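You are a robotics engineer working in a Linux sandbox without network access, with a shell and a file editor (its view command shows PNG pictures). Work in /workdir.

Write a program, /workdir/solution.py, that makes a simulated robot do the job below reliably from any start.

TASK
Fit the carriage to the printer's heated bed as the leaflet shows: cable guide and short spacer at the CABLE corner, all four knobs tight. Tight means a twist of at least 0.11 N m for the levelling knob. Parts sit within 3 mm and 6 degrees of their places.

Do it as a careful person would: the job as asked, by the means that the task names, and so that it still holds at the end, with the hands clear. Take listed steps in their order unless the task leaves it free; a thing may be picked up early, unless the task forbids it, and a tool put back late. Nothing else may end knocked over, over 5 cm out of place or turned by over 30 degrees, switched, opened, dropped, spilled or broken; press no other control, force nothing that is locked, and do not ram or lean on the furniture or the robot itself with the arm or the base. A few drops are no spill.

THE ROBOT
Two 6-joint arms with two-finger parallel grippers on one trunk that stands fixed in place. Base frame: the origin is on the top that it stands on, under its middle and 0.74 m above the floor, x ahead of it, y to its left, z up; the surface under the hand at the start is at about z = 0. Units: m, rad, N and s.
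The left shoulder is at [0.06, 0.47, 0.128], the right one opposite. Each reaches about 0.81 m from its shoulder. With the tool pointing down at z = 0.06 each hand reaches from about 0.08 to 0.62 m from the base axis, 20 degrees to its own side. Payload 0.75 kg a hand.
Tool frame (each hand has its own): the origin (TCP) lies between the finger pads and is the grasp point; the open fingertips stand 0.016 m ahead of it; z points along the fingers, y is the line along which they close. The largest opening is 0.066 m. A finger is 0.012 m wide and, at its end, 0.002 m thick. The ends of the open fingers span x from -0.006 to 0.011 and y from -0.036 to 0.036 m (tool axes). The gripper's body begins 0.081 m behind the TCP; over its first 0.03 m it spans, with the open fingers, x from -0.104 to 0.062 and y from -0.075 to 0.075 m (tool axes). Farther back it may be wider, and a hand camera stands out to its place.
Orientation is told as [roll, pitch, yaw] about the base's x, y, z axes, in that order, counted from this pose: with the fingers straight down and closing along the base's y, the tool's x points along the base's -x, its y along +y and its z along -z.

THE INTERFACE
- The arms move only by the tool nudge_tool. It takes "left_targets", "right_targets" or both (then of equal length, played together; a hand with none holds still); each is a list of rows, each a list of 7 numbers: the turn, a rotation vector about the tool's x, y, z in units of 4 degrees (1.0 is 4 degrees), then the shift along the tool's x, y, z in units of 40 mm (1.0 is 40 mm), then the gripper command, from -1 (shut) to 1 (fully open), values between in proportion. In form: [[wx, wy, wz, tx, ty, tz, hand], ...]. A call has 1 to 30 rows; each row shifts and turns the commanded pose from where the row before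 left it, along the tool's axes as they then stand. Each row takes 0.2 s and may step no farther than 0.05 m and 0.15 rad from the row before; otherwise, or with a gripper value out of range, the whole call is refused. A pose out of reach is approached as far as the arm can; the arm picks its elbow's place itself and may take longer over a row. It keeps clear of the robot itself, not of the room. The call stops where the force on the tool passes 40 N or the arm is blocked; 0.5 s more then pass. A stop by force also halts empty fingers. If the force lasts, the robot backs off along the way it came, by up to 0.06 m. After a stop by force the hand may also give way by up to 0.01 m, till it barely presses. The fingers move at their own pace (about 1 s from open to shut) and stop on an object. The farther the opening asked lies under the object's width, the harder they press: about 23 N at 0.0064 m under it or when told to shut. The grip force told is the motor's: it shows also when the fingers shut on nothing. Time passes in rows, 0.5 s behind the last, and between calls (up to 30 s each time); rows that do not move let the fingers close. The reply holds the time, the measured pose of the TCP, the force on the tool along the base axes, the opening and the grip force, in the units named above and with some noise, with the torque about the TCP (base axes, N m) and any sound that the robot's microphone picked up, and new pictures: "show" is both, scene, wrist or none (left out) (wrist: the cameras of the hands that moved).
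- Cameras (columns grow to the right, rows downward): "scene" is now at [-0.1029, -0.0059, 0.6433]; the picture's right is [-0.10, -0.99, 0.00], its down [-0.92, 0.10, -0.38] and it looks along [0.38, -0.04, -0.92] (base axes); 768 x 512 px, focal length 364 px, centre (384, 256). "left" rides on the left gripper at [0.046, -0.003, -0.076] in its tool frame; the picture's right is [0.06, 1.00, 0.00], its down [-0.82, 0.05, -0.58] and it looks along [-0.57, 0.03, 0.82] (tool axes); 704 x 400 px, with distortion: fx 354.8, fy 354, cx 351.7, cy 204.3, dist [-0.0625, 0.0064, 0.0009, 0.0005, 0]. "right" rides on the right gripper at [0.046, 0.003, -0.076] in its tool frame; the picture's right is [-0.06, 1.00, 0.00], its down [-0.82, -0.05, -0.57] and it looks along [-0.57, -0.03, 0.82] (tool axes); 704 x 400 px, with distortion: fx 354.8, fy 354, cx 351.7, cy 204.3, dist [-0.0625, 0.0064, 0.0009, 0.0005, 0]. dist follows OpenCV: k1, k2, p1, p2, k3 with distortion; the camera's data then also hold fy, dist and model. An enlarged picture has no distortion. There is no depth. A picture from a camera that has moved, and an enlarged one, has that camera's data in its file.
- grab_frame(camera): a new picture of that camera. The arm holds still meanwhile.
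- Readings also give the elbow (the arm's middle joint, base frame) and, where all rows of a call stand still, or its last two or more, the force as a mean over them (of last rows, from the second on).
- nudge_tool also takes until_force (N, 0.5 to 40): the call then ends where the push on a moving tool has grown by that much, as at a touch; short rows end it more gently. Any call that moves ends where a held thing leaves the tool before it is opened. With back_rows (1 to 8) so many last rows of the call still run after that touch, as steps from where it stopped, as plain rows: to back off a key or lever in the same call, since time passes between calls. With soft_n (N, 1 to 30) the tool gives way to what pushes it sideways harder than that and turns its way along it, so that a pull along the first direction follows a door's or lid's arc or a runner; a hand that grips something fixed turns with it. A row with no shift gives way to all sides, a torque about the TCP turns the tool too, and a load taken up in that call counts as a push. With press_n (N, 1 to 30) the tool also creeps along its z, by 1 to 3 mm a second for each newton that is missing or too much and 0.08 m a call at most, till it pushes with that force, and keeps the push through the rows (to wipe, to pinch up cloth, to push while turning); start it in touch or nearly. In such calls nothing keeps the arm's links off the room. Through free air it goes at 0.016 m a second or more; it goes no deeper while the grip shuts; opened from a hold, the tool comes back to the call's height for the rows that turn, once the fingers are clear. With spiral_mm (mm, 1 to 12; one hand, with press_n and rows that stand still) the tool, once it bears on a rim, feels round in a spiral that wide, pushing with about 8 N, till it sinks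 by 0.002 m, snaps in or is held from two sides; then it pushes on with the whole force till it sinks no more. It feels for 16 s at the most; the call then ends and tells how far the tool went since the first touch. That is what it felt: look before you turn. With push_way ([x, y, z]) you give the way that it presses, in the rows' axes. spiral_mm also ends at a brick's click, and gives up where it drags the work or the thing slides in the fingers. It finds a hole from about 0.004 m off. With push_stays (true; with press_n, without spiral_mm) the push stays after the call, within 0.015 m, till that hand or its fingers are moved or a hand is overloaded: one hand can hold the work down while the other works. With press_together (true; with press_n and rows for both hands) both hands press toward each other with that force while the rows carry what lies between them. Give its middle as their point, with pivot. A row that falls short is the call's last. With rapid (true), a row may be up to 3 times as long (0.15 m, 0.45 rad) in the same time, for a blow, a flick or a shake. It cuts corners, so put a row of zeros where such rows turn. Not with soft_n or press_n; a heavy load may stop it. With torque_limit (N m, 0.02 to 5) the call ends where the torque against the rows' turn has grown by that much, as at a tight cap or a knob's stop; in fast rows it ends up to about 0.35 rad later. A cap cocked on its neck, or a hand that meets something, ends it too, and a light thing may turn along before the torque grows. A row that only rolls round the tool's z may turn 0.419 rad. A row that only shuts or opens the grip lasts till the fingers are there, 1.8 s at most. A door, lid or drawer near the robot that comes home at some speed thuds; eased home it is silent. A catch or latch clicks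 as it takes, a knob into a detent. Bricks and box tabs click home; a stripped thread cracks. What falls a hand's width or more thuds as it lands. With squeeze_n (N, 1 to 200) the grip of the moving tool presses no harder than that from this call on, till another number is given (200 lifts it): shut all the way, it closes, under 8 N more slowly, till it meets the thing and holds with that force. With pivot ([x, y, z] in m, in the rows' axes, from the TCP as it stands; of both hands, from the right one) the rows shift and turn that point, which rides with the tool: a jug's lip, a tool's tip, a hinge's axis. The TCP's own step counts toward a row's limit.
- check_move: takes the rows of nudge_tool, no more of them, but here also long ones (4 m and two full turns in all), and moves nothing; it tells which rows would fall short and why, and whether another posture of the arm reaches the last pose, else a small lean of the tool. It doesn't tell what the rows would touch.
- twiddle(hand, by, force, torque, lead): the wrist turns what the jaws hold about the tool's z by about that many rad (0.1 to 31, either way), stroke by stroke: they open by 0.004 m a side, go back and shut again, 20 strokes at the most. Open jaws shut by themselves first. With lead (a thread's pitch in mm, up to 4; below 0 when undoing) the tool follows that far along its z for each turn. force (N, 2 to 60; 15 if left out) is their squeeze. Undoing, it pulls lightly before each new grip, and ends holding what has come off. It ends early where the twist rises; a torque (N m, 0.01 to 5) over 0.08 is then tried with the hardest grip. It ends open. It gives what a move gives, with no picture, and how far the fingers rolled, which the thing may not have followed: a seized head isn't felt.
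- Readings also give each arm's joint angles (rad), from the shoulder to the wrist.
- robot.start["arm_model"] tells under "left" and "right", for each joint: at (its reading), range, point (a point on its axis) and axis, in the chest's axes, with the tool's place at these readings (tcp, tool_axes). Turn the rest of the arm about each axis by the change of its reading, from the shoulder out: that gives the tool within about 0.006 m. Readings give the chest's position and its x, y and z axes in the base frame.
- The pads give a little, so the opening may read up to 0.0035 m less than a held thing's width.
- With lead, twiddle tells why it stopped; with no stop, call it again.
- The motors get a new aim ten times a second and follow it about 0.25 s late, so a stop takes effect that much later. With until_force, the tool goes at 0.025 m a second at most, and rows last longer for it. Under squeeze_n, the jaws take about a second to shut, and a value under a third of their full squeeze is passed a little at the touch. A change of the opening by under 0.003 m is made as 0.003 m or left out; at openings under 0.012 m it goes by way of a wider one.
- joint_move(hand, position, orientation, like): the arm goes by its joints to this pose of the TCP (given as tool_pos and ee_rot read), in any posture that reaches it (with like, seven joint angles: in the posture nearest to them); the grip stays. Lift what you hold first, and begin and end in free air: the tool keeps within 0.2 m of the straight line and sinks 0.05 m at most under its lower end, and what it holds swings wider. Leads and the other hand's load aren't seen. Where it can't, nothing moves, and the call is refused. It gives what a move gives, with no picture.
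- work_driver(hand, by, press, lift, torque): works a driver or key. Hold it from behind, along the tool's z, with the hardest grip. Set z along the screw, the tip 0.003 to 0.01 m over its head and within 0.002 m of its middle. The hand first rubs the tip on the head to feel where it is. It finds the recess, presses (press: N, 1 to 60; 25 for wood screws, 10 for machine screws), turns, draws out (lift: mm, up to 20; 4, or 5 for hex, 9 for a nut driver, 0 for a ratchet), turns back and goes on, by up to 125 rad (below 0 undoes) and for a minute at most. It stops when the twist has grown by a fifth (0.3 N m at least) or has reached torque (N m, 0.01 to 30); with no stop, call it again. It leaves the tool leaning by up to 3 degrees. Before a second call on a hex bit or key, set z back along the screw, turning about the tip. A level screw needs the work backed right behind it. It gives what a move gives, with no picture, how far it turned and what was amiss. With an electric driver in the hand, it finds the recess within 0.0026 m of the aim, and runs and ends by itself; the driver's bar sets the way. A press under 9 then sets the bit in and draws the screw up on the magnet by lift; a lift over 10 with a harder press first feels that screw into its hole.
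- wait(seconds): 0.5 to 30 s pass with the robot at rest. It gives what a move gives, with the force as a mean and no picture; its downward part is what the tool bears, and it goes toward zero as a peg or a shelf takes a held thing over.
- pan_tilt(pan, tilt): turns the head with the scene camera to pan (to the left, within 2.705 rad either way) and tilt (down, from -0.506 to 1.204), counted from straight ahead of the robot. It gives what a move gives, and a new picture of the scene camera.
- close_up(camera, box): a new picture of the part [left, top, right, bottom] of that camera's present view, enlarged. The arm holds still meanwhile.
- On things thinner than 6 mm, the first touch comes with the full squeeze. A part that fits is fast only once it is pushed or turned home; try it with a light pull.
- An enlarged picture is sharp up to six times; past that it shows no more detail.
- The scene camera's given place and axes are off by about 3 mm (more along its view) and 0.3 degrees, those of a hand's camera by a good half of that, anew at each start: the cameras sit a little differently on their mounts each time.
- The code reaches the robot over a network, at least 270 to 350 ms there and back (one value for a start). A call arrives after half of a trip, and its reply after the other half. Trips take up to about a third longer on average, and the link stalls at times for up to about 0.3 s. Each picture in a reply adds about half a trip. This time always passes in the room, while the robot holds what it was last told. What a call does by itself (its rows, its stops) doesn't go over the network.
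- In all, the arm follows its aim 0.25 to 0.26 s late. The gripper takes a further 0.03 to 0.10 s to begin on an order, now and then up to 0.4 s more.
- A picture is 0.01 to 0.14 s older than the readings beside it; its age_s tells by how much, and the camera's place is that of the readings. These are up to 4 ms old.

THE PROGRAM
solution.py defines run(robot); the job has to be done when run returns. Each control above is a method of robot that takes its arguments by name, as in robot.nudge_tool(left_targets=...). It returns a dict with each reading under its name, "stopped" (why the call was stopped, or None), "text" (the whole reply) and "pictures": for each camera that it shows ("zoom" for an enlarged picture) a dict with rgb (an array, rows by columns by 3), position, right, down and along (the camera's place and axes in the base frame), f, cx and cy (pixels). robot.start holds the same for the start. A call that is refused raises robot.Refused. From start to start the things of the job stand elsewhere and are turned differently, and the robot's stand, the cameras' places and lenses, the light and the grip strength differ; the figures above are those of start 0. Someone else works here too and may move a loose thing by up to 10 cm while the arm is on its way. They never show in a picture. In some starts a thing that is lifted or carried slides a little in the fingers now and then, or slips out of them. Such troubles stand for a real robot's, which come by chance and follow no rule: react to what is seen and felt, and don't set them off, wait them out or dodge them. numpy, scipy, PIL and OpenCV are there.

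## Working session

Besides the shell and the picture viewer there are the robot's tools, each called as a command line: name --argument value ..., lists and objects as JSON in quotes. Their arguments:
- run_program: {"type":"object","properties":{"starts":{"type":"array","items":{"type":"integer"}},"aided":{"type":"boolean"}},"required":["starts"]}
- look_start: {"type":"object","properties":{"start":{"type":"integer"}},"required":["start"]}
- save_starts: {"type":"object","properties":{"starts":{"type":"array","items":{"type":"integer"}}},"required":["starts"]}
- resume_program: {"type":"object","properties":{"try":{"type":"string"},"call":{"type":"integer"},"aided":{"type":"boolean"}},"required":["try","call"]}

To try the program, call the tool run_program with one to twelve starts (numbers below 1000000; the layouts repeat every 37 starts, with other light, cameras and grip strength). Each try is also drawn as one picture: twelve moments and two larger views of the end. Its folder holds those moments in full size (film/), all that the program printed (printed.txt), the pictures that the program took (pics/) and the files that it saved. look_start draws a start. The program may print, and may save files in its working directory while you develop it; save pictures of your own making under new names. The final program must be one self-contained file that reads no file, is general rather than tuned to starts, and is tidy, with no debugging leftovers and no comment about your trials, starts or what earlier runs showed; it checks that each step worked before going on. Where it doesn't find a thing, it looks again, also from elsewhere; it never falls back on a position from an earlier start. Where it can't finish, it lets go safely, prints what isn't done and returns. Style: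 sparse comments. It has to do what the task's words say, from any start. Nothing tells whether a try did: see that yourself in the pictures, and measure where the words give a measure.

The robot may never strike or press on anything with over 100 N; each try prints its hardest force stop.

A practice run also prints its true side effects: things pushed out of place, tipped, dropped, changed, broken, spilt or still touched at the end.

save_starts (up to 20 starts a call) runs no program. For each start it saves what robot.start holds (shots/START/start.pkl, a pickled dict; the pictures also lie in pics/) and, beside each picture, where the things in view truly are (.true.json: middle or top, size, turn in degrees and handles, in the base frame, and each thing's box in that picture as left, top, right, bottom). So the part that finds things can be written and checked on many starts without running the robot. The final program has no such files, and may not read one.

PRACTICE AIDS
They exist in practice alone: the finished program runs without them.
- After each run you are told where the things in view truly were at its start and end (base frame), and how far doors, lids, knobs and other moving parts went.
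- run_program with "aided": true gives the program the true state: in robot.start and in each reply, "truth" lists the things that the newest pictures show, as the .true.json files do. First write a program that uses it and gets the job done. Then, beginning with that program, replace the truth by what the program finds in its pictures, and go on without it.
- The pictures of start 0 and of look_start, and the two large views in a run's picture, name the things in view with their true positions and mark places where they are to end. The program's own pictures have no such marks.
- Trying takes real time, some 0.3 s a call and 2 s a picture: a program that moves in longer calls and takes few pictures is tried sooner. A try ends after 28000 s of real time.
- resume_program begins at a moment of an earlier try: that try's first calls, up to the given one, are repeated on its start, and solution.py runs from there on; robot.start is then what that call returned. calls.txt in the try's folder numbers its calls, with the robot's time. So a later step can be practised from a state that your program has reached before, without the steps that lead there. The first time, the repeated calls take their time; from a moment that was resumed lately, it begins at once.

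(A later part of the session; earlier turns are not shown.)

```bash
cd /workdir; cat src/c_view.py src/d_models.py
```

```text
# ---------------------------------------------------------------- pictures

class View:
    """A picture with its camera; points are given in the camera's axes."""

    def __init__(self, picture):
        self.rgb = cv2.GaussianBlur(np.asarray(picture["rgb"], np.float32), (0, 0), 0.7)
        axes = np.array([picture["right"], picture["down"], picture["along"]]).T
        self.pose = pose(picture["position"], turn(turn_of(axes)))
        self.f = np.array([picture["f"], picture.get("fy", picture["f"])])
        self.c = np.array([picture["cx"], picture["cy"]]) - 0.5
        self.k = np.array(picture.get("dist", np.zeros(5)), float)
        self.size = np.array(self.rgb.shape[1::-1])
        self.free = np.zeros(self.rgb.shape[:2], np.uint8)
        self.free[2:-2, 2:-2] = 1
        self.layers = {}

    def layer(self, measure):
        if measure not in self.layers:
            self.layers[measure] = np.asarray(measure(*cv2.split(self.rgb)), np.float32)
        return self.layers[measure]

    def pixel(self, X):
        x = X[..., :2] / np.maximum(X[..., 2:], 0.005)
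        r2 = np.minimum((x ** 2).sum(-1, keepdims=True), 2.5)
        a, b, k = x[..., :1], x[..., 1:], self.k
        skew = np.concatenate([2 * k[2] * a * b + k[3] * (r2 + 2 * a * a), k[2] * (r2 + 2 * b * b) + 2 * k[3] * a * b], -1)
        return (x * (1 + k[0] * r2 + k[1] * r2 * r2) + skew) * self.f + self.c

    def ground(self, uv, z):
        """Where the rays through these pixels meet the level z, in the base frame."""
        uv = np.asarray(uv, float)
        X = np.concatenate([(uv - self.c) / self.f, np.ones_like(uv[..., :1])], -1)
        for _ in range(6):
            X[..., :2] += (uv - self.pixel(X)) / self.f
        ray = X @ self.pose[:3, :3].T
        return self.pose[:3, 3] + ray * (z - self.pose[2, 3]) / np.minimum(ray[..., 2:], -0.05)

    def cover(self, T, shape, margin=0):
        """The pixels that a shape at T takes up."""
        mask = np.zeros_like(self.free)
        for corners in shape.corners:
            uv = np.clip(self.pixel(at(T, corners)), -2e4, 2e4)
            cv2.fillConvexPoly(mask, cv2.convexHull(np.round(uv).astype(np.int32)), 1)
        return cv2.dilate(mask, np.ones((2 * margin + 1,) * 2, np.uint8)) > 0


def sample(image, uv):
    flat = uv.reshape(len(uv), -1, 2).astype(np.float32)
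    found = cv2.remap(image, flat[..., 0], flat[..., 1], cv2.INTER_LINEAR, borderMode=cv2.BORDER_REPLICATE)
    return found.reshape(uv.shape[:-1] + image.shape[2:])


def ramp(value, low, high):
    return np.clip((value - low) / (high - low), 0, 1)


def light(r, g, b):
    return np.log((r + g + b) / 3 + 15)


def colour(r, g, b):
    return np.dstack([r, g, b]) / 100


def cool(r, g, b):
    """1 on grey, blue or black things, 0 on wood."""
    return ramp((r - b) / (r + g + b + 60), 0.10, -0.015)


def teal(r, g, b):
    return ramp(((g + b) / 2 - r) / (r + g + b + 40), -0.04, 0.12)


def reddish(r, g, b):
    return ramp((r - g) / (r + g + 25), 0.12, 0.30)


# ---------------------------------------------------------------- fitting shapes to pictures

def across(view, T, points, tangents, outward):
    """Edge points that lie in the picture, with their pixels, outward normals and pixels per metre."""
    X = at(T, points)
    uv = view.pixel(X)
    along = unit(view.pixel(at(T, points + tangents * 1e-4)) - uv)
    normal = np.c_[along[:, 1], -along[:, 0]]
    scale = ((view.pixel(at(T, points + outward * 1e-4)) - uv) * normal).sum(1) * 1e4
    keep = (X[:, 2] > 0.03) & (norm(X[:, :2]) < 1.45 * X[:, 2]) & ((uv > 0) & (uv < view.size - 1)).all(1)
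    keep[keep] = view.free[uv[keep, 1].astype(int), uv[keep, 0].astype(int)] > 0
    return points[keep], uv[keep], (normal * np.where(scale < 0, -1, 1)[:, None])[keep], abs(scale[keep])


def profiles(view, image, uv, normal, offsets, spread):
    line = uv[:, None] + normal[:, None] * offsets[..., None]
    side = np.c_[-normal[:, 1], normal[:, 0]][:, None] * spread
    return sum(sample(image, line + k * side) for k in (-1, 0, 1)) / 3, sample(view.free, line)


def find_edges(view, T, edges, measure, reach, width, least, ridge=False, innermost=False):
    """Rows of (point, normal, pixel found, weight) for steps down, ridges or, in colour, any steps."""
    points, uv, normal, _ = across(view, T, *edges)
    if not len(points):
        return np.zeros((0, 8))
    step = max(0.5, width / 4)
    half, span = round(width / step), int(reach / step) + 1
    values, free = profiles(view, view.layer(measure), uv, normal, np.arange(-span - half, span + half + 1) * step, 1.5)
    x = np.linspace(-2.2, 2.2, 2 * half + 1)
    kernel = (1 - 2 * x * x) * np.exp(-x * x) if ridge else -x * np.exp(-x * x / 2)
    kernel -= kernel.mean()
    windows = np.lib.stride_tricks.sliding_window_view
    answer = windows(values, len(x), axis=1) @ (kernel / kernel[kernel > 0].sum())
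    answer = (norm(answer) if answer.ndim == 3 else answer) * windows(free, len(x), axis=1).min(2)
    peaks = answer[:, 1:-1] * (answer[:, 1:-1] >= answer[:, :-2]) * (answer[:, 1:-1] > answer[:, 2:])
    if innermost:
        i = (peaks > np.maximum(least, 0.3 * peaks.max(1, keepdims=True))).argmax(1)
    else:
        i = (peaks / (1 + (np.arange(1 - span, span) / span) ** 2)).argmax(1)
    left, top, right = (answer[np.arange(len(i)), i + k] for k in range(3))
    shift = (i + 1 - span + 0.5 * (left - right) / np.minimum(left - 2 * top + right, -1e-9)) * step
    good = (top >= np.maximum(left, right)) & (np.minimum(left, right) > 0) & (top > least)
    return np.c_[points, normal, uv + normal * np.where(good, shift, 0)[:, None], good * np.minimum(top / least / 2, 1)]


def misses(view, T, rows):
    return ((rows[:, 5:7] - view.pixel(at(T, rows[:, :3]))) * rows[:, 3:5]).sum(1)


def agreement(view, T, rows, pixels):
    """The share of the edge points that were found where the pose puts them."""
    return ((abs(misses(view, T, rows)) < pixels) & (rows[:, 7] > 0)).sum() / (len(rows) + 5)


def adjust(view, T, rows, noise, guess, doubt, pivot):
    """Robust pose from edge rows, held toward a guess that may be off by doubt (m, rad) about the pivot."""
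    stiff = np.diag(1 / np.repeat(doubt, 3) ** 2)
    about = pose(pivot)
    for _ in range(3):
        X = at(T, rows[:, :3])
        uv = view.pixel(X)
        slope = np.stack([((view.pixel(X + e * 1e-5) - uv) * rows[:, 3:5]).sum(1) * 1e5 for e in np.eye(3)], 1)
        J = np.c_[slope, np.cross(X - pivot, slope)]
        miss = ((rows[:, 5:7] - uv) * rows[:, 3:5]).sum(1)
        weight = rows[:, 7] / (noise * (1 + (miss / noise) ** 2)) ** 2
        off = twist_of(inv(about) @ T @ inv(guess) @ about)
        change = np.linalg.solve(J.T @ (J * weight[:, None]) + stiff, J.T @ (weight * miss) - stiff @ off)
        T = nudged(about, change) @ inv(about) @ T
    return T


def fit_part(view, kind, guess, reach, doubt):
    """Pose of a part in the camera's axes, sought within reach (m) of the guess, and how well it agrees."""
    T, pivot = guess, at(guess, kind.face.middle)
    scale = view.f[0] / pivot[2]
    finest = max(3, 0.5 * MM * scale)
    for span in [s for s in reach * scale * 0.62 ** np.arange(8) if s > finest] + [finest, finest]:
        *edges, outline = kind.face.seen_from(inv(T)[:3, 3])
        rim = [e[outline] for e in edges]
        coarse = span > 1.7 * finest
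        if kind.face is kind.shape:
            rows = find_edges(view, T, rim, kind.tint, span, max(3, span / 3), 0.2)
        else:
            rows = find_edges(view, T, rim, colour, span, 2.5, 0.07, innermost=True)
        if not coarse:
            rows[:, 7] *= 0.15 if kind.face is kind.shape else 1
            fine = find_edges(view, T, edges, colour, span, 2.5, 0.05)
            rows = np.vstack([rows, fine])
        T = adjust(view, T, rows, span / 3, guess, doubt, pivot)
    return T, agreement(view, T, fine, finest * 0.5)


def overlap(view, kind, T):
    """How well the part's colour fills its outline, and only that."""
    inside = view.cover(T, kind.shape)
    near = view.cover(T, kind.shape, round(4 * MM * view.f[0] / T[2, 3])) & (view.free > 0)
    tint = view.layer(kind.tint)[near]
    return tint[inside[near]].sum() / (np.maximum(tint, inside[near]).sum() + 1)


# ---------------------------------------------------------------- the things of the job

class Kind:
    """A kind of part: its shape, its colour, the face whose edges are fitted, and how it is gripped."""

    def __init__(self, name, shape, tint, width, grip, face=None, period=0):
        self.name, self.shape, self.tint, self.face = name, shape, tint, face or shape
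        self.width, self.grip, self.period = width * MM, np.array(grip) * MM, period


def spacer_shape(height):
    return Shape([disc(7.8, 0.2, height - 0.2)], [(0, 0, height, 3.2), (0, 0, height - 0.8, 2.3)])


def carriage_shape():
    solids = [box(-36, 36, -52, 52, 0, 3.5), box(-9, 9, -21.8, 21.8, 2, 19.7)]
    for i, j in CORNERS:
        arm = np.array([[22, 52], [36, 35], [78.7, 69], [71.3, 81]]) * [i, j]
        wheel = dict(x=23 * i, y=40 * j, sides=24)
        solids += [slab(arm[::i * j], 0, 3.5), disc(9, 0, 3.5, 75 * i, 75 * j, sides=24),
                   disc(12.4, 8.5, 11, **wheel), disc(12.4, 11, 14.5, top=8.5, **wheel)]
    return Shape(solids, [(75 * i, 75 * j, 2.7, 2.5) for i, j in CORNERS], 3)


CORNERS = [(-1, 1), (1, 1), (1, -1), (-1, -1)]  # in the bed's axes, the CABLE corner first
SCREWS = [np.array([i, j, 0]) * 0.075 for i, j in CORNERS]
BED_TOP, SCREW_TIP = 0.004, 0.038
STRIPE = 0.005335
BED = Shape([box(-100, 100, -100, 100, 0, 4)], step=50)
FITTINGS = Shape([box(-56, -30, 83, 102, 0, 14)] + [disc(3, 4, 39, 75 * i, 75 * j, sides=6) for i, j in CORNERS], step=50)
GUIDE = Kind("cable guide", Shape([disc(9, 0.1, 3.7), box(-8.9, 8.9, 5.1, 27, 0.1, 3.7), box(-8.9, 8.9, 25.7, 39.9, -3.9, 3.7),
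                                   box(-8.9, -6.2, 14.2, 39.9, 3, 14.8), box(6.2, 8.9, 14.2, 39.9, 3, 14.8)], [(0, 0, 3.6, 2.3)]),
             teal, 18, (0, 21, 3), period=2 * np.pi)
SHORT = Kind("short spacer", spacer_shape(14), cool, 15.6, (0, 0, 3.5))
LONG = Kind("long spacer", spacer_shape(18), reddish, 15.6, (0, 0, 4.5))
CARRIAGE = Kind("carriage", carriage_shape(), cool, 18, (0, 0, 7), period=np.pi)
KNOB = Kind("knob", Shape([disc(19.6, 5.5, 14, top=19), disc(8, 0, 6)]), reddish, 40, (0, 0, 4),
            Shape([disc(18.8, 13.9, 14, sides=48)], [(0, 0, 13.3, 2.05), (0, 0, 14, 2.8)], 2.5))


def on_bed(x, y, outward):
    outward = np.broadcast_to(outward, (len(x), 3))
    return np.c_[x, y, np.full(len(x), BED_TOP)], np.cross(EZ, outward), outward


def bed_rim():
    along = np.linspace(-0.098, 0.098, 80)
    sides = [[e @ turn(EZ * k * np.pi / 2) for e in on_bed(along, 0 * along + 0.1, EY)] for k in range(4)]
    return [np.vstack(e) for e in zip(*sides)]


def bed_stripes():
    x, y = (g.ravel() for g in np.meshgrid(-0.08765 + STRIPE * np.arange(34), np.linspace(-0.082, 0.082, 25)))
    plain = ~((abs(x) < 0.05) & (y < -0.052)) & ~((x < -0.045) & (y > 0.04))
    return on_bed(x[plain], y[plain], EX)


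def bed_ring():
    out = disc(1, 0, 0, sides=40)[0]
    return on_bed(-0.0752 + 0.01545 * out[:, 0], 0.0752 + 0.01545 * out[:, 1], out)


RIM, STRIPES, RING = bed_rim(), bed_stripes(), bed_ring()


def blue(r, g, b):
    return (b - r) / (np.median(r + g + b) / 3 + 20)


def find_stripes(view, T):
    points, uv, normal, scale = across(view, T, *STRIPES)
    period = scale * STRIPE
    if not len(points):
        return np.zeros((0, 8))
    s = np.linspace(-1, 1, 24, endpoint=False) + 1 / 24
    window = np.cos(s * np.pi / 2) ** 2 / 12
    values, free = profiles(view, view.layer(light), uv, normal, s * period[:, None], 3)
    values = values - (values @ window)[:, None] - np.outer(values @ (window * s), s) / (window @ s ** 2)
    wave = values @ (window * np.exp(2j * np.pi * s))
    purity = 2 * abs(wave) ** 2 / (values ** 2 @ window + 1e-9)
    found = uv + normal * (np.angle(wave) / (2 * np.pi) * period)[:, None]
    return np.c_[points, normal, found, purity * (purity > 0.5)][(free.min(1) > 0) & (period > 6)]


def fit_bed(view, guess, reach, doubt, pivot):
    """Pose of the bed in the camera's axes from its rim, stripes and ring, and how well it agrees."""
    T, free = guess, view.free
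    scale = view.f[0] / abs(inv(T)[2, 3])
    finest = max(2.5, 0.7 * MM * scale)
    for span in [s for s in reach * scale * 0.6 ** np.arange(9) if s > 1.3 * finest] + [1.3 * finest, finest, finest]:
        coarse = span > 1.3 * finest
        view.free = free if span > 3 * finest else free & ~view.cover(T, FITTINGS, 2)
        sets = [find_edges(view, T, RIM, cool if coarse else blue, span, max(3, span / 4), 0.2 if coarse else 0.08)]
        if not coarse:
            sets += [find_stripes(view, T) * ([1] * 7 + [0.5]),
                     find_edges(view, T, RING, light, span, max(3, 2.2 * MM * scale), 0.15, ridge=True)]
        T = adjust(view, T, np.vstack(sets), span / (2.5 if coarse else 4), guess, doubt, pivot)
    view.free = free
    return T, [agreement(view, T, rows, finest * 0.5) for rows in sets]


# ---------------------------------------------------------------- the fingers in a hand's camera

TIP = 0.016  # how far the fingertips stand ahead of the TCP


def finger_outline():
    corners = np.array([[12.7, 46.3, -9.3], [8, 33.6, 16], [8, 33, 16], [-1.8, 33, 16], [-8.4, 33, -20.3]]) * MM
    runs = [(np.linspace(a, b, 12)[1:-1], unit(b - a), out)
            for a, b, out in zip(corners[[0, 2, 3]], corners[[1, 3, 4]], [EX, EZ, -EX])]
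    half = [np.vstack([np.broadcast_to(run[k], (10, 3)) for run in runs]) for k in range(3)]
    return [np.vstack([e, e * [1, -1, 1]]) for e in half]


def dark(r, g, b):
    return -np.sqrt(r + g + b) / 10


def fit_mount(view, mount):
    """Where the camera sits on the open hand, from the outline of the fingertips."""
    T = guess = inv(mount)
    for span in (18, 12, 7, 4, 3, 3):
        rows = find_edges(view, T, finger_outline(), dark, span, 3, 0.1)
        T = adjust(view, T, rows, span / 3, guess, (0.003, 0.002), np.zeros(3))
    return inv(T), agreement(view, T, rows, 1)


def hide_fingers(view, mount, width):
    outline = np.array([[10, -0.5, 17.5], [-4, -0.5, 17.5], [-20, -0.5, -55], [-20, 90, -55], [23, 90, -40],
                        [21.5, 24, -40], [10, 2, 17.5]]) * MM + EY * width / 2
    for side in (1, -1):
        dense = np.vstack([np.linspace(a, b, 8) for a, b in zip(outline, np.roll(outline, -1, 0))]) * [1, side, 1]
        cv2.fillPoly(view.free, [np.round(view.pixel(at(inv(mount), dense))).astype(np.int32)], 0)
```

```bash
cd /workdir; cat src/e_arm.py src/f_find.py dev/lib.py
```

```text
# ---------------------------------------------------------------- the arms

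JOINTS = [0, 1, 3, 4, 5, 6]
FULL_OPENING = 0.066
CARRY = 0.095  # height of the TCP on the way
ROLL_LIMIT = 2.9
HAND = np.array([[x, y, z] for z in (-70, -115) for x, y in [(-35, -75), (0, -76), (35, -75), (38, -38), (62, -12), (62, 12),
                 (38, 38), (35, 75), (0, 76), (-35, 75), (-38, 38), (-38, -38)]]
                + [[x, y, -85] for x in (-70, -104) for y in (-30, 0, 30)] + [[0, -35, 16], [0, 35, 16]]) * MM


class Room:
    """What the hands must keep off: the head's pole, the arms' feet and the leaflet's stand."""

    def __init__(self):
        self.posts = [(np.array([0.02, 0.0]), 0.045)]
        self.leaflet = None

    def gap(self, points):
        gaps = [norm(points[:, :2] - centre).min() - radius for centre, radius in self.posts]
        if self.leaflet is not None:
            x, y, z = at(inv(self.leaflet), points).T
            gaps.append(np.maximum(0.34 * z - 0.94 * x, abs(y) - 0.23).min())
        return min(gaps)


class Arm:
    """One arm. Joint readings plus a bias give the true pose; the aim is what the motors were last told."""

    def __init__(self, robot, side, room):
        self.robot, self.side, self.room = robot, side, room
        model, chest = robot.start["arm_model"][side], np.array(robot.start["chest position"])
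        self.home, self.limits = np.array(model["at"])[JOINTS], np.array(model["range"])[JOINTS]
        self.points, self.axes = np.array(model["point"])[JOINTS] + chest, unit(np.array(model["axis"])[JOINTS])
        self.rest = pose(model["tcp"] + chest, turn(turn_of(np.transpose(model["tool_axes"]))))
        self.limits[2, 0] = 0.35
        self.limits[5] = -ROLL_LIMIT, ROLL_LIMIT
        self.shoulder = self.points[1]
        self.outward = np.sign(self.shoulder[1])
        room.posts.append((self.shoulder[:2], 0.075))
        self.bias, self.lag = np.zeros(6), np.zeros(6)
        self.read(robot.start)
        self.aim, self.opening = self.q, FULL_OPENING
        self.lens = View(robot.start["pictures"][side])
        self.mount = inv(self.tool()) @ self.lens.pose
        self.bed = self.kind = self.held = None

    def chain(self, q):
        T, axes, points = np.eye(4), [], []
        for axis, point, change in zip(self.axes, self.points, q - self.home):
            axes.append(T[:3, :3] @ axis)
            points.append(at(T, point))
            R = cv2.Rodrigues(axis * change)[0]
            T = T @ pose(point - R @ point, R)
        T = T @ self.rest
        return T, np.c_[np.cross(axes, T[:3, 3] - points), axes].T

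    def tool(self, q=None):
        return self.chain((self.q if q is None else q) + self.bias)[0]

    def solve(self, T, q=None):
        """The joint readings at which the tool truly stands at T, or None."""
        if q is None:
            swivel = -np.arctan2(*(T[:3, 3] - self.shoulder)[1::-1])
            q = np.array([swivel, 0.3, 1.6, 0, 1.25, wrap(heading(T @ pose(axes=DOWN)) + swivel)])
        for _ in range(25):
            now, J = self.chain(q + self.bias)
            error = np.r_[T[:3, 3] - now[:3, 3], turn_of(T[:3, :3] @ now[:3, :3].T)]
            if abs(error).max() < 1e-5:
                return q
            step = np.linalg.solve(J.T @ J + 1e-7 * np.eye(6), J.T @ error)
            q = np.clip(q + step / max(1, abs(step).max() / 0.5), *self.limits.T)
        return None

    def gap(self, T):
        points = HAND if self.held is None else np.vstack([HAND, at(self.held, self.kind.shape.hull[::5])])
        return self.room.gap(at(T, points))

    def read(self, reply):
        self.reply = reply
        self.q = np.array(reply[self.side + "_joint angles"])[JOINTS]
        self.width = reply[self.side + "_width"]
        self.force = np.array(reply[self.side + "_contact_force"])

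    def sync(self):
        """Makes the aim known again, after a call that the robot ended or steered by itself."""
        T = self.chain(self.q)[0]
        like = np.insert(self.q, 2, 0).tolist()
        self.aim = self.q
        self.read(self.robot.joint_move(hand=self.side, position=T[:3, 3].tolist(), like=like,
                                        orientation=Rotation.from_matrix(T[:3, :3] @ DOWN).as_euler("xyz").tolist()))

    def play(self, path, **options):
        """Moves the aim through these joint angles; False if the robot stopped on the way."""
        rows, before = [], self.chain(self.aim)[0]
        grip = min(2 * self.opening / FULL_OPENING - 1, 1)
        for goal in path:
            whole = twist_of(inv(before) @ self.chain(goal)[0])
            rolls = np.allclose(goal[:5], self.aim[:5], atol=1e-9, rtol=0)
            count = int(max(norm(whole[:3]) / 0.04, abs(goal - self.aim)[5] / 0.4 if rolls else norm(whole[3:]) / 0.135)) + 1
            for q in np.linspace(self.aim, goal, count + 1)[1:]:
                after = self.chain(q)[0]
                step = twist_of(inv(before) @ after)
                rows.append([*(step[3:] / np.radians(4)).tolist(), *(step[:3] / 0.04).tolist(), float(grip)])
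                before = after
            self.aim = goal
        for first in range(0, len(rows), 30):
            self.read(self.robot.nudge_tool(**{self.side + "_targets": rows[first:first + 30]}, **options))
            note_reply(self)  #D
            if self.reply["stopped"] or norm(self.chain(self.q)[0][:3, 3] - before[:3, 3]) > 0.045 and first + 30 >= len(rows):
                self.sync()
                return False
        return True

    def grip(self, opening, **options):
        self.opening = opening
        return self.play([self.aim], **options)

    def line(self, T, start=None, step=0.015):
        """Joint angles along a straight way to T, as far as the arm reaches."""
        q = self.q if start is None else start
        origin = self.tool(q)
        way = twist_of(inv(origin) @ T)
        path = [q]
        for share in np.linspace(0, 1, int(max(norm(way[:3]) / step, norm(way[3:]) / 0.1)) + 2)[1:]:
            q = self.solve(nudged(origin, way * share), q)
            if q is None:
                break
            path.append(q)
        return path

    def raised(self, q, height=CARRY):
        T = self.tool(q)
        return self.line(pose(EZ * max(height - T[2, 3], 0)) @ T, q, 0.02)

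    def sweep(self, stops):
        """An eased way through these joint angles, and how near it comes to anything."""
        path = []
        for a, b in zip(stops, stops[1:]):
            length = max(norm(self.tool(a)[:3, 3] - self.tool(b)[:3, 3]) / 0.03, abs(b - a).max() / 0.12)
            s = np.linspace(0, 1, int(length) + 2)[1:]
            path += [a + (b - a) * share for share in s - 0.4 * np.sin(2 * np.pi * s) / (2 * np.pi)]
        return path, min(self.gap(self.tool(q)) for q in path)

    def travel(self, goal, height=CARRY):
        """Goes up, across and down to these joint angles."""
        for _ in range(3):
            up, down = self.raised(self.q, height), self.raised(goal, height)[::-1]
            wanted = min(0.025, self.gap(self.tool(up[-1])), self.gap(self.tool(down[0]))) - 0.003
            path, gap = self.sweep([up[-1], down[0]])
            if gap < wanted:
                hub = self.solve(pose((0.22, 0.2 * self.outward, max(height, 0.12)), DOWN))
                detour = self.sweep([up[-1], np.r_[hub[:5], up[-1][5]], np.r_[hub[:5], down[0][5]], down[0]])
                path = detour[0] if detour[1] > gap else path
            if self.play([q + self.lag for q in up[1:] + path + down[1:] + [goal]]):
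                return
            self.play(self.raised(self.q, self.tool()[2, 3] + 0.04))
        raise Trouble(f"the {self.side} arm is blocked on its way")

    def park(self):
        self.travel(self.solve(pose((0.27, 0.48 * self.outward, 0.2), DOWN)), 0.12)

    def settle(self, T, point, tolerance, twist=0.03, tries=6):
        """Brings a point of the tool to its place over the table, always easing in from one side against the friction."""
        goal = self.solve(T, self.q)
        if goal is None:
            return np.inf
        sinking = np.linalg.solve(self.chain(goal + self.bias)[1], -np.eye(6)[2])
        away = np.array([-0.02 * self.outward, 0.07, 0.03, 0.04, 0.03, 0.03])
        away[[2, 4]] *= np.where(sinking[[2, 4]] < 0, -1, 1)
        away[2] = min(away[2], goal[2] - 0.3)
        for attempt in range(tries):
            self.play([goal + self.lag - away * share for share in (0.6, 1, 1, 0.6, 0.35, 0.2, 0.1, 0.03, 0, 0)])
            miss = at(self.tool(), point) - at(T, point)
            spin = turn_of(self.tool()[:3, :3] @ T[:3, :3].T)
            note(f"   settle {attempt} miss {miss * 1e3} spin {np.degrees(spin)} lag {self.lag * 1e3}", 2)  #D
            self.lag = np.clip(self.lag + (goal - self.q) * (0.8 if attempt == 0 and norm(miss) > 0.003 else 0.4), -0.035, 0.035)
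            if norm(miss[:2]) < tolerance and abs(miss[2]) < 0.0025 and abs(spin[2]) < twist:
                break
        return norm(miss[:2])

    def slide(self, shift, push=0.006, first=0.0):
        """Shifts the tool, leading it by up to push beyond the goal; returns by how much it fell short."""
        start, way = self.q, unit(shift)
        origin, lead = self.tool(), self.aim - self.q
        length, extra, short = norm(shift), 0.0, norm(shift)
        path = self.line(pose(shift) @ origin, start, 0.004)[1:]
        while True:
            if not self.play([q + lead for q in path + path[-1:]]):
                return length - (self.tool()[:3, 3] - origin[:3, 3]) @ way
            short = length - (self.tool()[:3, 3] - origin[:3, 3]) @ way
            if short < 0.001 or extra >= push or not path:
                return short
            extra = min(extra + min(short, 0.004), push)
            path = self.line(pose(way * (length + extra)) @ origin, path[-1])[1:]

    def look(self, point=None, span=400):
        """A picture from the hand: whole, or so many pixels wide about a point in the tool's axes."""
        if point is None:
            reply = self.robot.grab_frame(camera=self.side)
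        else:
            reply = close_up(self.robot, self.side, self.lens, at(inv(self.mount), point), span)
        view = View(next(iter(reply["pictures"].values())))
        view.pose = self.tool() @ self.mount
        hide_fingers(view, self.mount, self.width)
        return view


def close_up(robot, camera, whole, point, span):
    size = np.minimum(whole.size * span / whole.size[0], whole.size)
    corner = np.clip(whole.pixel(point) - size / 2, 0, whole.size - size)
    return robot.close_up(camera=camera, box=[int(v) for v in (*corner, *(corner + size))])


# ---------------------------------------------------------------- finding things

CELL = 0.0025
MAP_CORNER, MAP_CELLS = np.array([-0.15, -0.65]), (360, 520)


def table_map(view, measure, z):
    """A layer of the picture as seen from straight above."""
    x, y = np.meshgrid(*[MAP_CORNER[k] + CELL * np.arange(MAP_CELLS[k]) for k in (0, 1)], indexing="ij")
    return sample(view.layer(measure), view.pixel(at(inv(view.pose), np.dstack([x, y, 0 * x + z]))))


def footprint(outlines, yaw, half):
    mask = np.zeros((2 * half + 1,) * 2, np.uint8)
    for corners in outlines:
        cells = (corners @ turn(EZ * yaw).T)[:, 1::-1] / CELL + half
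        cv2.fillConvexPoly(mask, cv2.convexHull(np.round(cells * 8).astype(np.int32)), 1, shift=3)
    return mask


def seek(image, inner, outer, yaws, half):
    """The pose on the table at which the map is highest in the inner outlines and lowest in the outer ones."""
    best = -1, None
    for yaw in yaws:
        inside = footprint(inner, yaw, half)
        around = footprint(outer, yaw, half) if outer else cv2.dilate(inside, np.ones((9, 9), np.uint8))
        around = around > inside
        kernel = (inside / inside.sum() - around / around.sum()).astype(np.float32)
        _, score, _, cell = cv2.minMaxLoc(cv2.filter2D(image, -1, kernel, borderType=cv2.BORDER_REPLICATE))
        if score > best[0]:
            best = score, pose([*(MAP_CORNER + CELL * np.array(cell[::-1])), 0], turn(EZ * yaw))
    return best


def paper(r, g, b):
    return ramp(b / np.median(b), 1.0, 1.35) * ramp((r - b) / (r + g + b + 60), 0.09, 0.04)


def seek_leaflet(view):
    """The middle of the foot of the leaflet's stand, x pointing into it."""
    face, table = ([np.vstack(box(x0, x1, -215, 215, 0, 0)) * MM] for x0, x1 in ((0, 20), (-20, 0)))
    wide = [np.vstack(box(0, 20, -240, 240, 0, 0)) * MM]
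    score, T = seek(table_map(view, paper, 0), face, table + wide, np.radians(np.arange(-40, 41, 2)), 100)
    return T if score > 0.3 else None


def blobs(view, kind):
    """Places in the base frame where a spot has this part's colour and size."""
    r, g, b = cv2.split(view.rgb)
    mask = (view.layer(kind.tint) > 0.45) & (view.free > 0)
    if kind is SHORT:
        mask &= (view.layer(teal) < 0.6) & (b > 0.45 * np.median(b))
    mask = mask.astype(np.uint8)
    cv2.drawContours(mask, cv2.findContours(mask, cv2.RETR_EXTERNAL, cv2.CHAIN_APPROX_SIMPLE)[0], -1, 1, -1)
    _, labels, stats, middles = cv2.connectedComponentsWithStats(mask)
    depth = cv2.distanceTransform(np.pad(mask, 1), cv2.DIST_L2, 5)[1:-1, 1:-1].copy()
    places = []
    for _ in range(60):
        _, radius, _, (u, v) = cv2.minMaxLoc(depth)
        place = view.ground([u, v], 0.016)
        per_metre = view.f[0] / at(inv(view.pose), place)[2]
        if radius < 3:
            break
        spot = cv2.circle(np.zeros_like(mask), (u, v), int(radius), 1, -1) > 0
        cv2.circle(depth, (u, v), int(radius * 1.6), 0, -1)
        size, area = radius / per_metre / MM, stats[labels[v, u], 4] / (per_metre * MM) ** 2
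        yellowish = (g - b)[spot].mean() > 0.16 * (r - b)[spot].mean()
        if kind is GUIDE and 5 < size < 20 and 300 < area < 1600:
            places.append(view.ground(middles[labels[v, u]], 0.014))
            depth[labels == labels[v, u]] = 0
        elif (kind is KNOB and 6 < size < 25 and 350 < area < 6500 and not yellowish
              or kind is LONG and 5.5 < size < 12 and yellowish or kind is SHORT and 5.5 < size < 12 and area < 520):
            if kind is not KNOB or all(norm(place - other) > 0.028 for other in places):
                places.append(place)
    return places


def attitudes(kind):
    """Ways in which a part may lie the right way up."""
    if kind is GUIDE:
        return [turn(EZ * yaw) @ turn(EX * 0.15) for yaw in np.arange(12) * np.pi / 6]
    return [np.eye(3)] + [turn(0.4 * way) for way in (EX, -EX, EY, -EY)] * (kind is KNOB)


def identify(view, kind, guesses, reach=0.006):
    """The best fit from these guesses in the base frame, and its merit (about 1 for a sure one)."""
    best = None, 0
    for guess in guesses:
        T, agreed = fit_part(view, kind, inv(view.pose) @ guess, reach, (0.015, 0.35))
        merit = (agreed + 2 * overlap(view, kind, T)) / 2.7 if T[2, 3] > 0.04 else 0
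        if merit > best[1]:
            best = view.pose @ T, merit
    return best


def lying_at(kind, place, ways):
    return [pose(place - R @ kind.shape.middle, R) for R in ways]

import os
os.environ['OPENBLAS_NUM_THREADS']='1'
import sys,pickle,glob,json,time
exec(''.join(open(f).read() for f in sorted(glob.glob('/workdir/src/[a-y]_*.py'))))
from PIL import Image
np.set_printoptions(precision=3,suppress=True,linewidth=200)
def toolof(r,s): return pose(r[s+'_tool_pos'],Rotation.from_euler('xyz',r[s+'_ee_rot']).as_matrix()@DOWN)
def loadpic(f):
    p=json.load(open(f[:-4]+'.json')); p['rgb']=np.array(Image.open(f).convert('RGB')); return p
def dots(im,uv,c,r=9):
    for u in uv: cv2.circle(im,tuple(np.round(np.clip(u,-1e4,1e4)*8).astype(int)),r,c,-1,cv2.LINE_AA,3)
def overlay(view,T,shape,size=420):
    p,t,o,ol=shape.seen_from(inv(T)[:3,3]); uv=view.pixel(at(T,p))
    c=(uv.min(0)+uv.max(0))/2; h=np.ptp(uv,axis=0).max()*1.2; k=size/h
    M=np.array([[k,0,size/2-c[0]*k],[0,k,size/2-c[1]*k]])
    im=cv2.warpAffine((255*(view.rgb/255)**.75).astype(np.uint8),M,(size,size),flags=cv2.INTER_CUBIC)
    uv=uv@M[:,:2].T+M[:,2]; dots(im,uv[ol],(255,255,0)); dots(im,uv[~ol],(255,0,255))
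    return im
def sheet(tiles,cols,f='/tmp/m1.png'):
    h=max(t.shape[0] for t in tiles); w=max(t.shape[1] for t in tiles)
    W=np.zeros((h*((len(tiles)+cols-1)//cols),w*cols,3),np.uint8)
    for k,t in enumerate(tiles): W[k//cols*h:k//cols*h+t.shape[0],k%cols*w:k%cols*w+t.shape[1]]=t
    Image.fromarray(W).save(f)
```

View /workdir/start0/pics/000_scene.png

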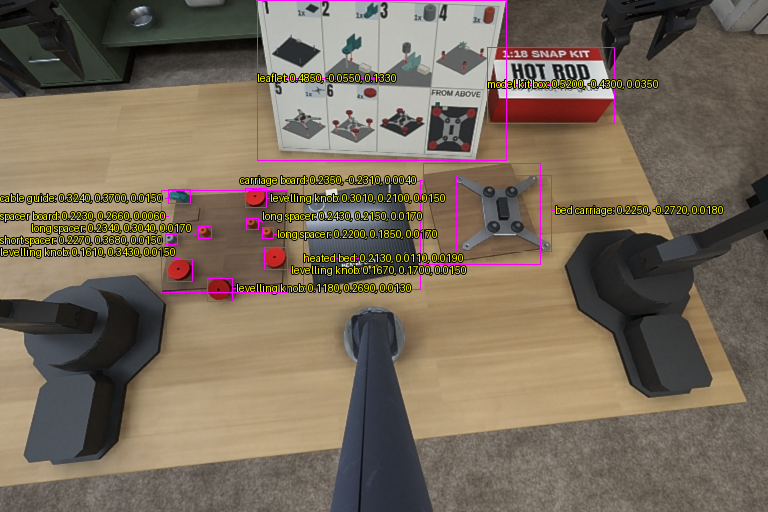

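```bash
cd /workdir; cat solution.py | head -120; echo ------; cat dev/t1.py dev/t2.py dev/t3.py; ls runs/006_start0 runs/006_start0/pics | head -60
```

```text
import numpy as np, pickle, os, time
from scipy.spatial.transform import Rotation as Rot
np.set_printoptions(precision=4, suppress=True, linewidth=200)
R0=np.diag([-1.,1,-1])
def rpy(v): return Rot.from_euler('xyz',v).as_matrix()@R0
def rv(v): return Rot.from_rotvec(v).as_matrix()
def lg(R): return Rot.from_matrix(R).as_rotvec()
LOG=[]
class Arm:
    def __init__(s,robot,side):
        s.robot=robot; s.side=side; s.read(robot.start); s.cp=s.p.copy(); s.cR=s.R.copy(); s.g=1.0
    def read(s,r):
        s.r=r; s.p=np.array(r[s.side+'_tool_pos']); s.R=rpy(r[s.side+'_ee_rot']); s.q=np.array(r[s.side+'_joint angles']); s.F=np.array(r[s.side+'_contact_force']); s.M=np.array(r[s.side+'_moment']); s.w=r[s.side+'_width']
    def rows(s,p,R,g,step=0.03,ast=0.12,n=None):
        w=lg(s.cR.T@R); d=p-s.cp
        n=n or max(1,int(np.ceil(max(np.linalg.norm(d)/step,np.linalg.norm(w)/ast))))
        out=[];Rc=s.cR
        for i in range(n):
            out.append([*(w/n/np.radians(4)),*(Rc.T@d/n/0.04),g]); Rc=Rc@rv(w/n)
        s.cp=np.array(p,float); s.cR=R; s.g=g
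        return [[float(x) for x in r] for r in out]
    def go(s,p=None,R=None,g=None,step=0.03,ast=0.12,n=None,hold=0,tag='',**kw):
        p=s.cp if p is None else np.array(p,float); R=s.cR if R is None else R; g=s.g if g is None else g
        rows=s.rows(p,R,g,step,ast,n)+[[0,0,0,0,0,0,g]]*hold
        while rows:
            r=s.robot.nudge_tool(**{s.side+'_targets':rows[:30]},**kw); rows=rows[30:]
        s.read(r); LOG.append((tag,s.side,s.cp,s.cR,r))
        return r
    def show(s,tag=''):
        print(tag,s.side,'t',s.r['time_s'],'p',s.p,'err mm',np.round((s.p-s.cp)*1e3,1),'rot deg',np.round(np.degrees(lg(s.R@s.cR.T)),2),'F',s.F,'M',s.M,'w',s.w,'q',s.q,s.r['stopped'] or '')
def yawR(a): return rv([0,0,a])@R0
def dump():
    pickle.dump(LOG,open('log.pkl','wb'))
class Kin:
    def __init__(s,start,side):
        m=start['arm_model'][side]; ix=[0,1,3,4,5,6]
        c=np.array(start['chest position'])
        s.at=np.array(m['at'])[ix]; s.pt=np.array(m['point'])[ix]+c; s.ax=np.array(m['axis'])[ix]; s.ax/=np.linalg.norm(s.ax,axis=1)[:,None]
        s.tcp=np.array(m['tcp'])+c; s.R=Rot.from_matrix(np.array(m['tool_axes']).T).as_matrix()
    def fk(s,q,jac=False):
        R=np.eye(3); t=np.zeros(3); A=[];P=[]
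        for i in range(6):
            A.append(R@s.ax[i]); P.append(R@s.pt[i]+t)
            Ri=rv(s.ax[i]*(q[i]-s.at[i])); t=t+R@(s.pt[i]-Ri@s.pt[i]); R=R@Ri
        p=R@s.tcp+t; Rt=R@s.R
        if jac: return p,Rt,np.array([[*np.cross(a,p-b),*a] for a,b in zip(A,P)]).T
        return p,Rt
    def ik(s,p,R,q):
        q=np.array(q,float)
        for i in range(30):
            a,b,J=s.fk(q,True); e=np.r_[p-a,lg(R@b.T)]
            q+=np.linalg.solve(J,e)
            if np.abs(e).max()<1e-8: break
        return q
IX=[0,1,3,4,5,6]
def slim(r):
    return {k:v for k,v in r.items()}
def run(robot):
    t0=time.time()
    T=robot.start['truth']; get=lambda n:[o for o in T if o['name']==n]
    L=Arm(robot,'left'); Rr=Arm(robot,'right'); LOG.append(('start','left',L.cp,L.cR,robot.start))
    b=get('heated bed')[0]; bed=np.array(b['centre']); bed[2]=0
    Rr.go([0.28,-0.47,0.2],yawR(0.),show='wrist',tag='park'); L.go([0.28,0.47,0.2],yawR(0.),show='wrist',tag='park')
    r=robot.pan_tilt(pan=0.0,tilt=1.15); LOG.append(('scene',None,None,None,r)); T=r['truth']
    sc=r['pictures']['scene']
    def pj(P):
        d=np.array(P)-sc['position']; z=d@sc['along']; return [sc['cx']+sc['f']*(d@sc['right'])/z,sc['cy']+sc['f']*(d@sc['down'])/z]
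    def zoom(cam,c,w,tag):
        h=w*(2/3 if cam=='scene' else 400/704)
        LOG.append((tag,cam,None,None,robot.close_up(camera=cam,box=[int(c[0]-w/2),int(c[1]-h/2),int(c[0]+w/2),int(c[1]+h/2)])))
    zoom('scene',pj(bed),210,'zbed'); zoom('scene',pj(get('bed carriage')[0]['centre']),210,'zcarr')
    zoom('scene',pj([0.3,0.26,0]),290,'ztile'); zoom('scene',pj([0.08,0.24,0]),290,'ztile')
    zoom('scene',pj(get('cable guide')[0]['centre']),128,'zguide')
    rng=np.random.default_rng(1)
    A=L; K=Kin(robot.start,'left')
    for o,yaws in [(get('cable guide')[0],(0,-1.6,-3.0)),(get('short spacer')[0],(-0.8,)),(get('long spacer')[0],(-0.8,)),(max(get('levelling knob'),key=lambda o:o['tilt']),(-1.2,))]:
        for y in yaws:
            c=o['centre']; A.go([c[0],c[1],0.115],yawR(y)); A.go([c[0],c[1],0.075],show='wrist',tag=o['name']); zoom('left',[352,100],300,'z'+o['name'])
    A.go([0.2,0.2,0.12],yawR(-0.8))
    A.go(bed+[-0.03,0.06,0.13],yawR(-0.8)); A.go(bed+[-0.03,0.06,0.09],tag='pre',hold=2)
    q0=K.ik(A.cp,A.cR,A.q[IX]); J=K.fk(q0,True)[2]
    def play(qs,tag,**kw):
        rows=[]
        for q in qs: rows+=A.rows(*K.fk(q),1.0,n=1)
        r=robot.nudge_tool(left_targets=rows,**kw); A.read(r); LOG.append((tag,'left',A.cp,A.cR,r))
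    amp=np.array([20,0,30,40,-30,0])*1e-3; amd=np.array([12,0,18,24,15,0])*1e-3
    for m in 'CEFDG':
        for i in range(12):
            d=np.r_[rng.uniform(-2,2,2)*1e-3,0,0,0,0]; q=q0+np.linalg.solve(J,d); q[1]=q0[1]
            if m=='C': qs=[q-amp,q-amp,q-amp/2,q,q]
            if m=='E': qs=[q-amp*1.5,q-amp*1.5,q,q]
            if m=='F': qs=[q-amp,q-amp,q-amp*.6,q-amp*.35,q-amp*.2,q-amp*.1,q-amp*.03,q,q]
            if m=='D': qs=[q+amd*(-1)**k*(1-k/10)*1.5 for k in range(11)]
            if m=='G': qs=[q+amd*(-1)**(k//2)*(1-(k//2)/8) for k in range(17)]
            play(qs,m,**({'show':'wrist'} if m=='C' else {}))
    for i in range(3):
        r=robot.wait(seconds=2); LOG.append(('wait','left',A.cp,A.cR,r))
    for d in ([0,0,0.02],[0.03,0,0.02],[0.03,0.03,0.01],[0.031,0.03,0.01]):
        p=A.cp+d; r=robot.joint_move(hand='left',position=list(p),orientation=[0,0,-0.8]); print('jm',r['time_s'],(np.array(r['left_tool_pos'])-p)*1e3,r['left_ee_rot'],r['text'].split('\n')[0])
    for w in (0.4,-0.35,-0.52):
        r=robot.nudge_tool(left_targets=[[0,0,0,0,0,0,w]],show='wrist'); print(w,r['left_width'],r['time_s']); LOG.append(('width','left',None,None,r))
    print('total',time.time()-t0)
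    dump()
------
from bedfit0 import *
import sys,time
out={}
for s in (0,12,8,17,19,3):
    L=pickle.load(open(f'../runs/005_start{s}/log.pkl','rb'))
    b=[o for o in L[0][4]['truth'] if o['name']=='heated bed'][0]; Rb=rv([0,0,np.radians(b['yaw'])]); tb=np.array([*b['centre'][:2],0])
    ims=[];res=[]
    for tag,side,cp,cR,r in L:
        if tag!='bed': continue
        cam=Cam(r['pictures'][side]); R=cam.R.T@Rb; t=cam.R.T@(tb-cam.o)
        R,t,obs,rr,H=fit_bed(cam,R,t,side)
        Rc=Rb@R.T; oc=tb-Rc@t; dR=Rc@cam.R.T
        p=np.array(r[side+'_tool_pos']); pt=oc+dR@(p-cam.o)
        k=np.cumsum([0]+[len(o[0]) for o in obs]); inl=[f'{(abs(rr[a:b])<0.7).sum()}/{b-a}' for a,b in zip(k,k[1:])]
        if s in(0,8): print(s,side,np.round((pt-p)*1e3,1),np.degrees(lg(dR)).round(2),inl,np.round(np.median(abs(rr)),2))
        ims.append(draw(cam,R,t,obs,rr)); res.append((side,r,R,t,obs,rr,H,cam))
    out[s]=(L[0][4],Rb,tb,res)
    W=np.vstack([np.hstack(ims[i:i+4]) for i in range(0,24,4)]); Image.fromarray(cv2.resize(W,None,fx=0.6,fy=0.6,interpolation=cv2.INTER_AREA)).save(f'../pics/f{s}.png')
pickle.dump(out,open('/tmp/fits.pkl','wb'))
from bedfit0 import *
out=pickle.load(open('/tmp/fits.pkl','rb'))
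E=[];S=[];C=[]
for s,(st,Rb,tb,res) in out.items():
    for side,r,R,t,obs,rr,H,cam in res:
        k=np.cumsum([0]+[len(o[0]) for o in obs])
        if (abs(rr[k[1]:k[2]])<0.7).mean()<0.85: continue
        oc=-R.T@t
        for i,o in enumerate(obs):
            if not len(o[0]): continue
            cam.R=R.T; cam.o=oc
            Q=cam.plane(o[2],ZB); d=(Q-o[0])*1e3; P=o[0]
            if i==0:
                N=np.where(abs(abs(P)-0.1)<1e-6,np.sign(P),0); v=oc-P
                E+=list(zip((N[:,0]*1+N[:,1]*2).astype(int),(d*N).sum(1),(v*N).sum(1)/v[:,2],[s*2+(side=='right')]*len(P)))
            if i==1: S+=list(zip(P[:,0],d[:,0]))
            if i==2:
                N=(P-[-.0752,.0752,ZB])/0.01545; C+=list(zip(N[:,0],N[:,1],(d*N).sum(1)))
E=np.array(E);S=np.array(S);C=np.array(C)
for e in(-1,1,-2,2):
    print(e,[f'{np.median(E[(E[:,0]==e)&(E[:,2]>a)&(E[:,2]<=b),1]):.2f}' for a,b in zip([-2,-1,-.5,-.2,0,.1,.2,.4],[-1,-.5,-.2,0,.1,.2,.4,2])])
for c in np.unique(E[:,3]): print(c,np.median(E[(E[:,3]==c)&(E[:,2]<0),1]).round(2),end='; ')
print([f'{np.median(S[abs(S[:,0]-x)<1e-4,1]):.2f}' for x in np.unique(S[:,0])])
A=np.c_[C[:,:2],np.ones(len(C))]; print(np.linalg.lstsq(A,C[:,2])[0])
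from bedfit0 import *
from scipy.optimize import least_squares
out=pickle.load(open('/tmp/fits.pkl','rb'))
for s,(st,Rb,tb,res) in out.items():
  for sd in('left','right'):
    K=Kin(st,sd); D=[]
    for n,(side,r,R,t,obs,rr,H,cam) in enumerate(res):
        k=np.cumsum([0]+[len(o[0]) for o in obs])
        if side!=sd or (abs(rr[k[1]:k[2]])<0.7).mean()<0.85 or (abs(rr[:k[1]])<0.7).mean()<0.6 or k[1]<60: continue
        p=np.array(r[side+'_tool_pos']); Rt=rpy(r[side+'_ee_rot']); q=K.ik(p,Rt,np.array(r[side+'_joint angles'])[IX])
        D.append((q,Rt.T@cam.R,Rt.T@(cam.o-p),R,t,n%12))
    def f(x,full=False):
        e=[]
        for q,Rc,oc,R,t,n in D:
            p,Rt=K.fk(q+x[:6]); Rw=Rt@Rc@rv(x[6:9]); ow=p+Rt@(oc+x[9:12])
            Rbb=rv([0,0,x[12]])@Rb; Rm=Rbb@R.T; om=tb-Rm@t
            e.append(np.r_[(om+Rm@Rc.T@(-oc)-(ow+Rw@Rc.T@(-oc)))*1e3,np.degrees(lg(Rm@Rw.T))])
        e=np.array(e)
        if full: return e
        return np.r_[(e/[1,1,1,.2,.2,.2]).ravel(),x[:6]/0.1,x[6:9]/0.003,x[9:12]/0.002,x[12]/0.005]
    x=least_squares(f,np.zeros(13)).x; e=f(x,True)
    print(s,sd,len(D),'dq',np.degrees(x[:6]).round(1),'cam',np.degrees(x[6:9]).round(2),(x[9:12]*1e3).round(1),np.degrees(x[12]).round(1),'rms',np.sqrt((e**2).mean(0)).round(2))
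    if s==0:
        for d,ee in zip(D,e): print('    ',d[-1],ee.round(2),d[0].round(2))
runs/006_start0:
calls.txt
film
film.png
log.pkl
pics
printed.txt
solution.py

runs/006_start0/pics:
000_left.json
000_left.png
000_right.json
000_right.png
000_scene.json
000_scene.png
001_right.json
001_right.png
002_left.json
002_left.png
003_scene.json
003_scene.png
004_zoom.json
004_zoom.png
005_zoom.json
005_zoom.png
006_zoom.json
006_zoom.png
007_zoom.json
007_zoom.png
008_zoom.json
008_zoom.png
010_left.json
010_left.png
012_zoom.json
012_zoom.png
014_left.json
014_left.png
016_zoom.json
016_zoom.png
018_left.json
018_left.png
020_zoom.json
020_zoom.png
023_left.json
023_left.png
024_zoom.json
024_zoom.png
026_left.json
026_left.png
027_zoom.json
027_zoom.png
030_left.json
030_left.png
031_zoom.json
031_zoom.png
036_left.json
036_left.png
038_left.json
038_left.png
```

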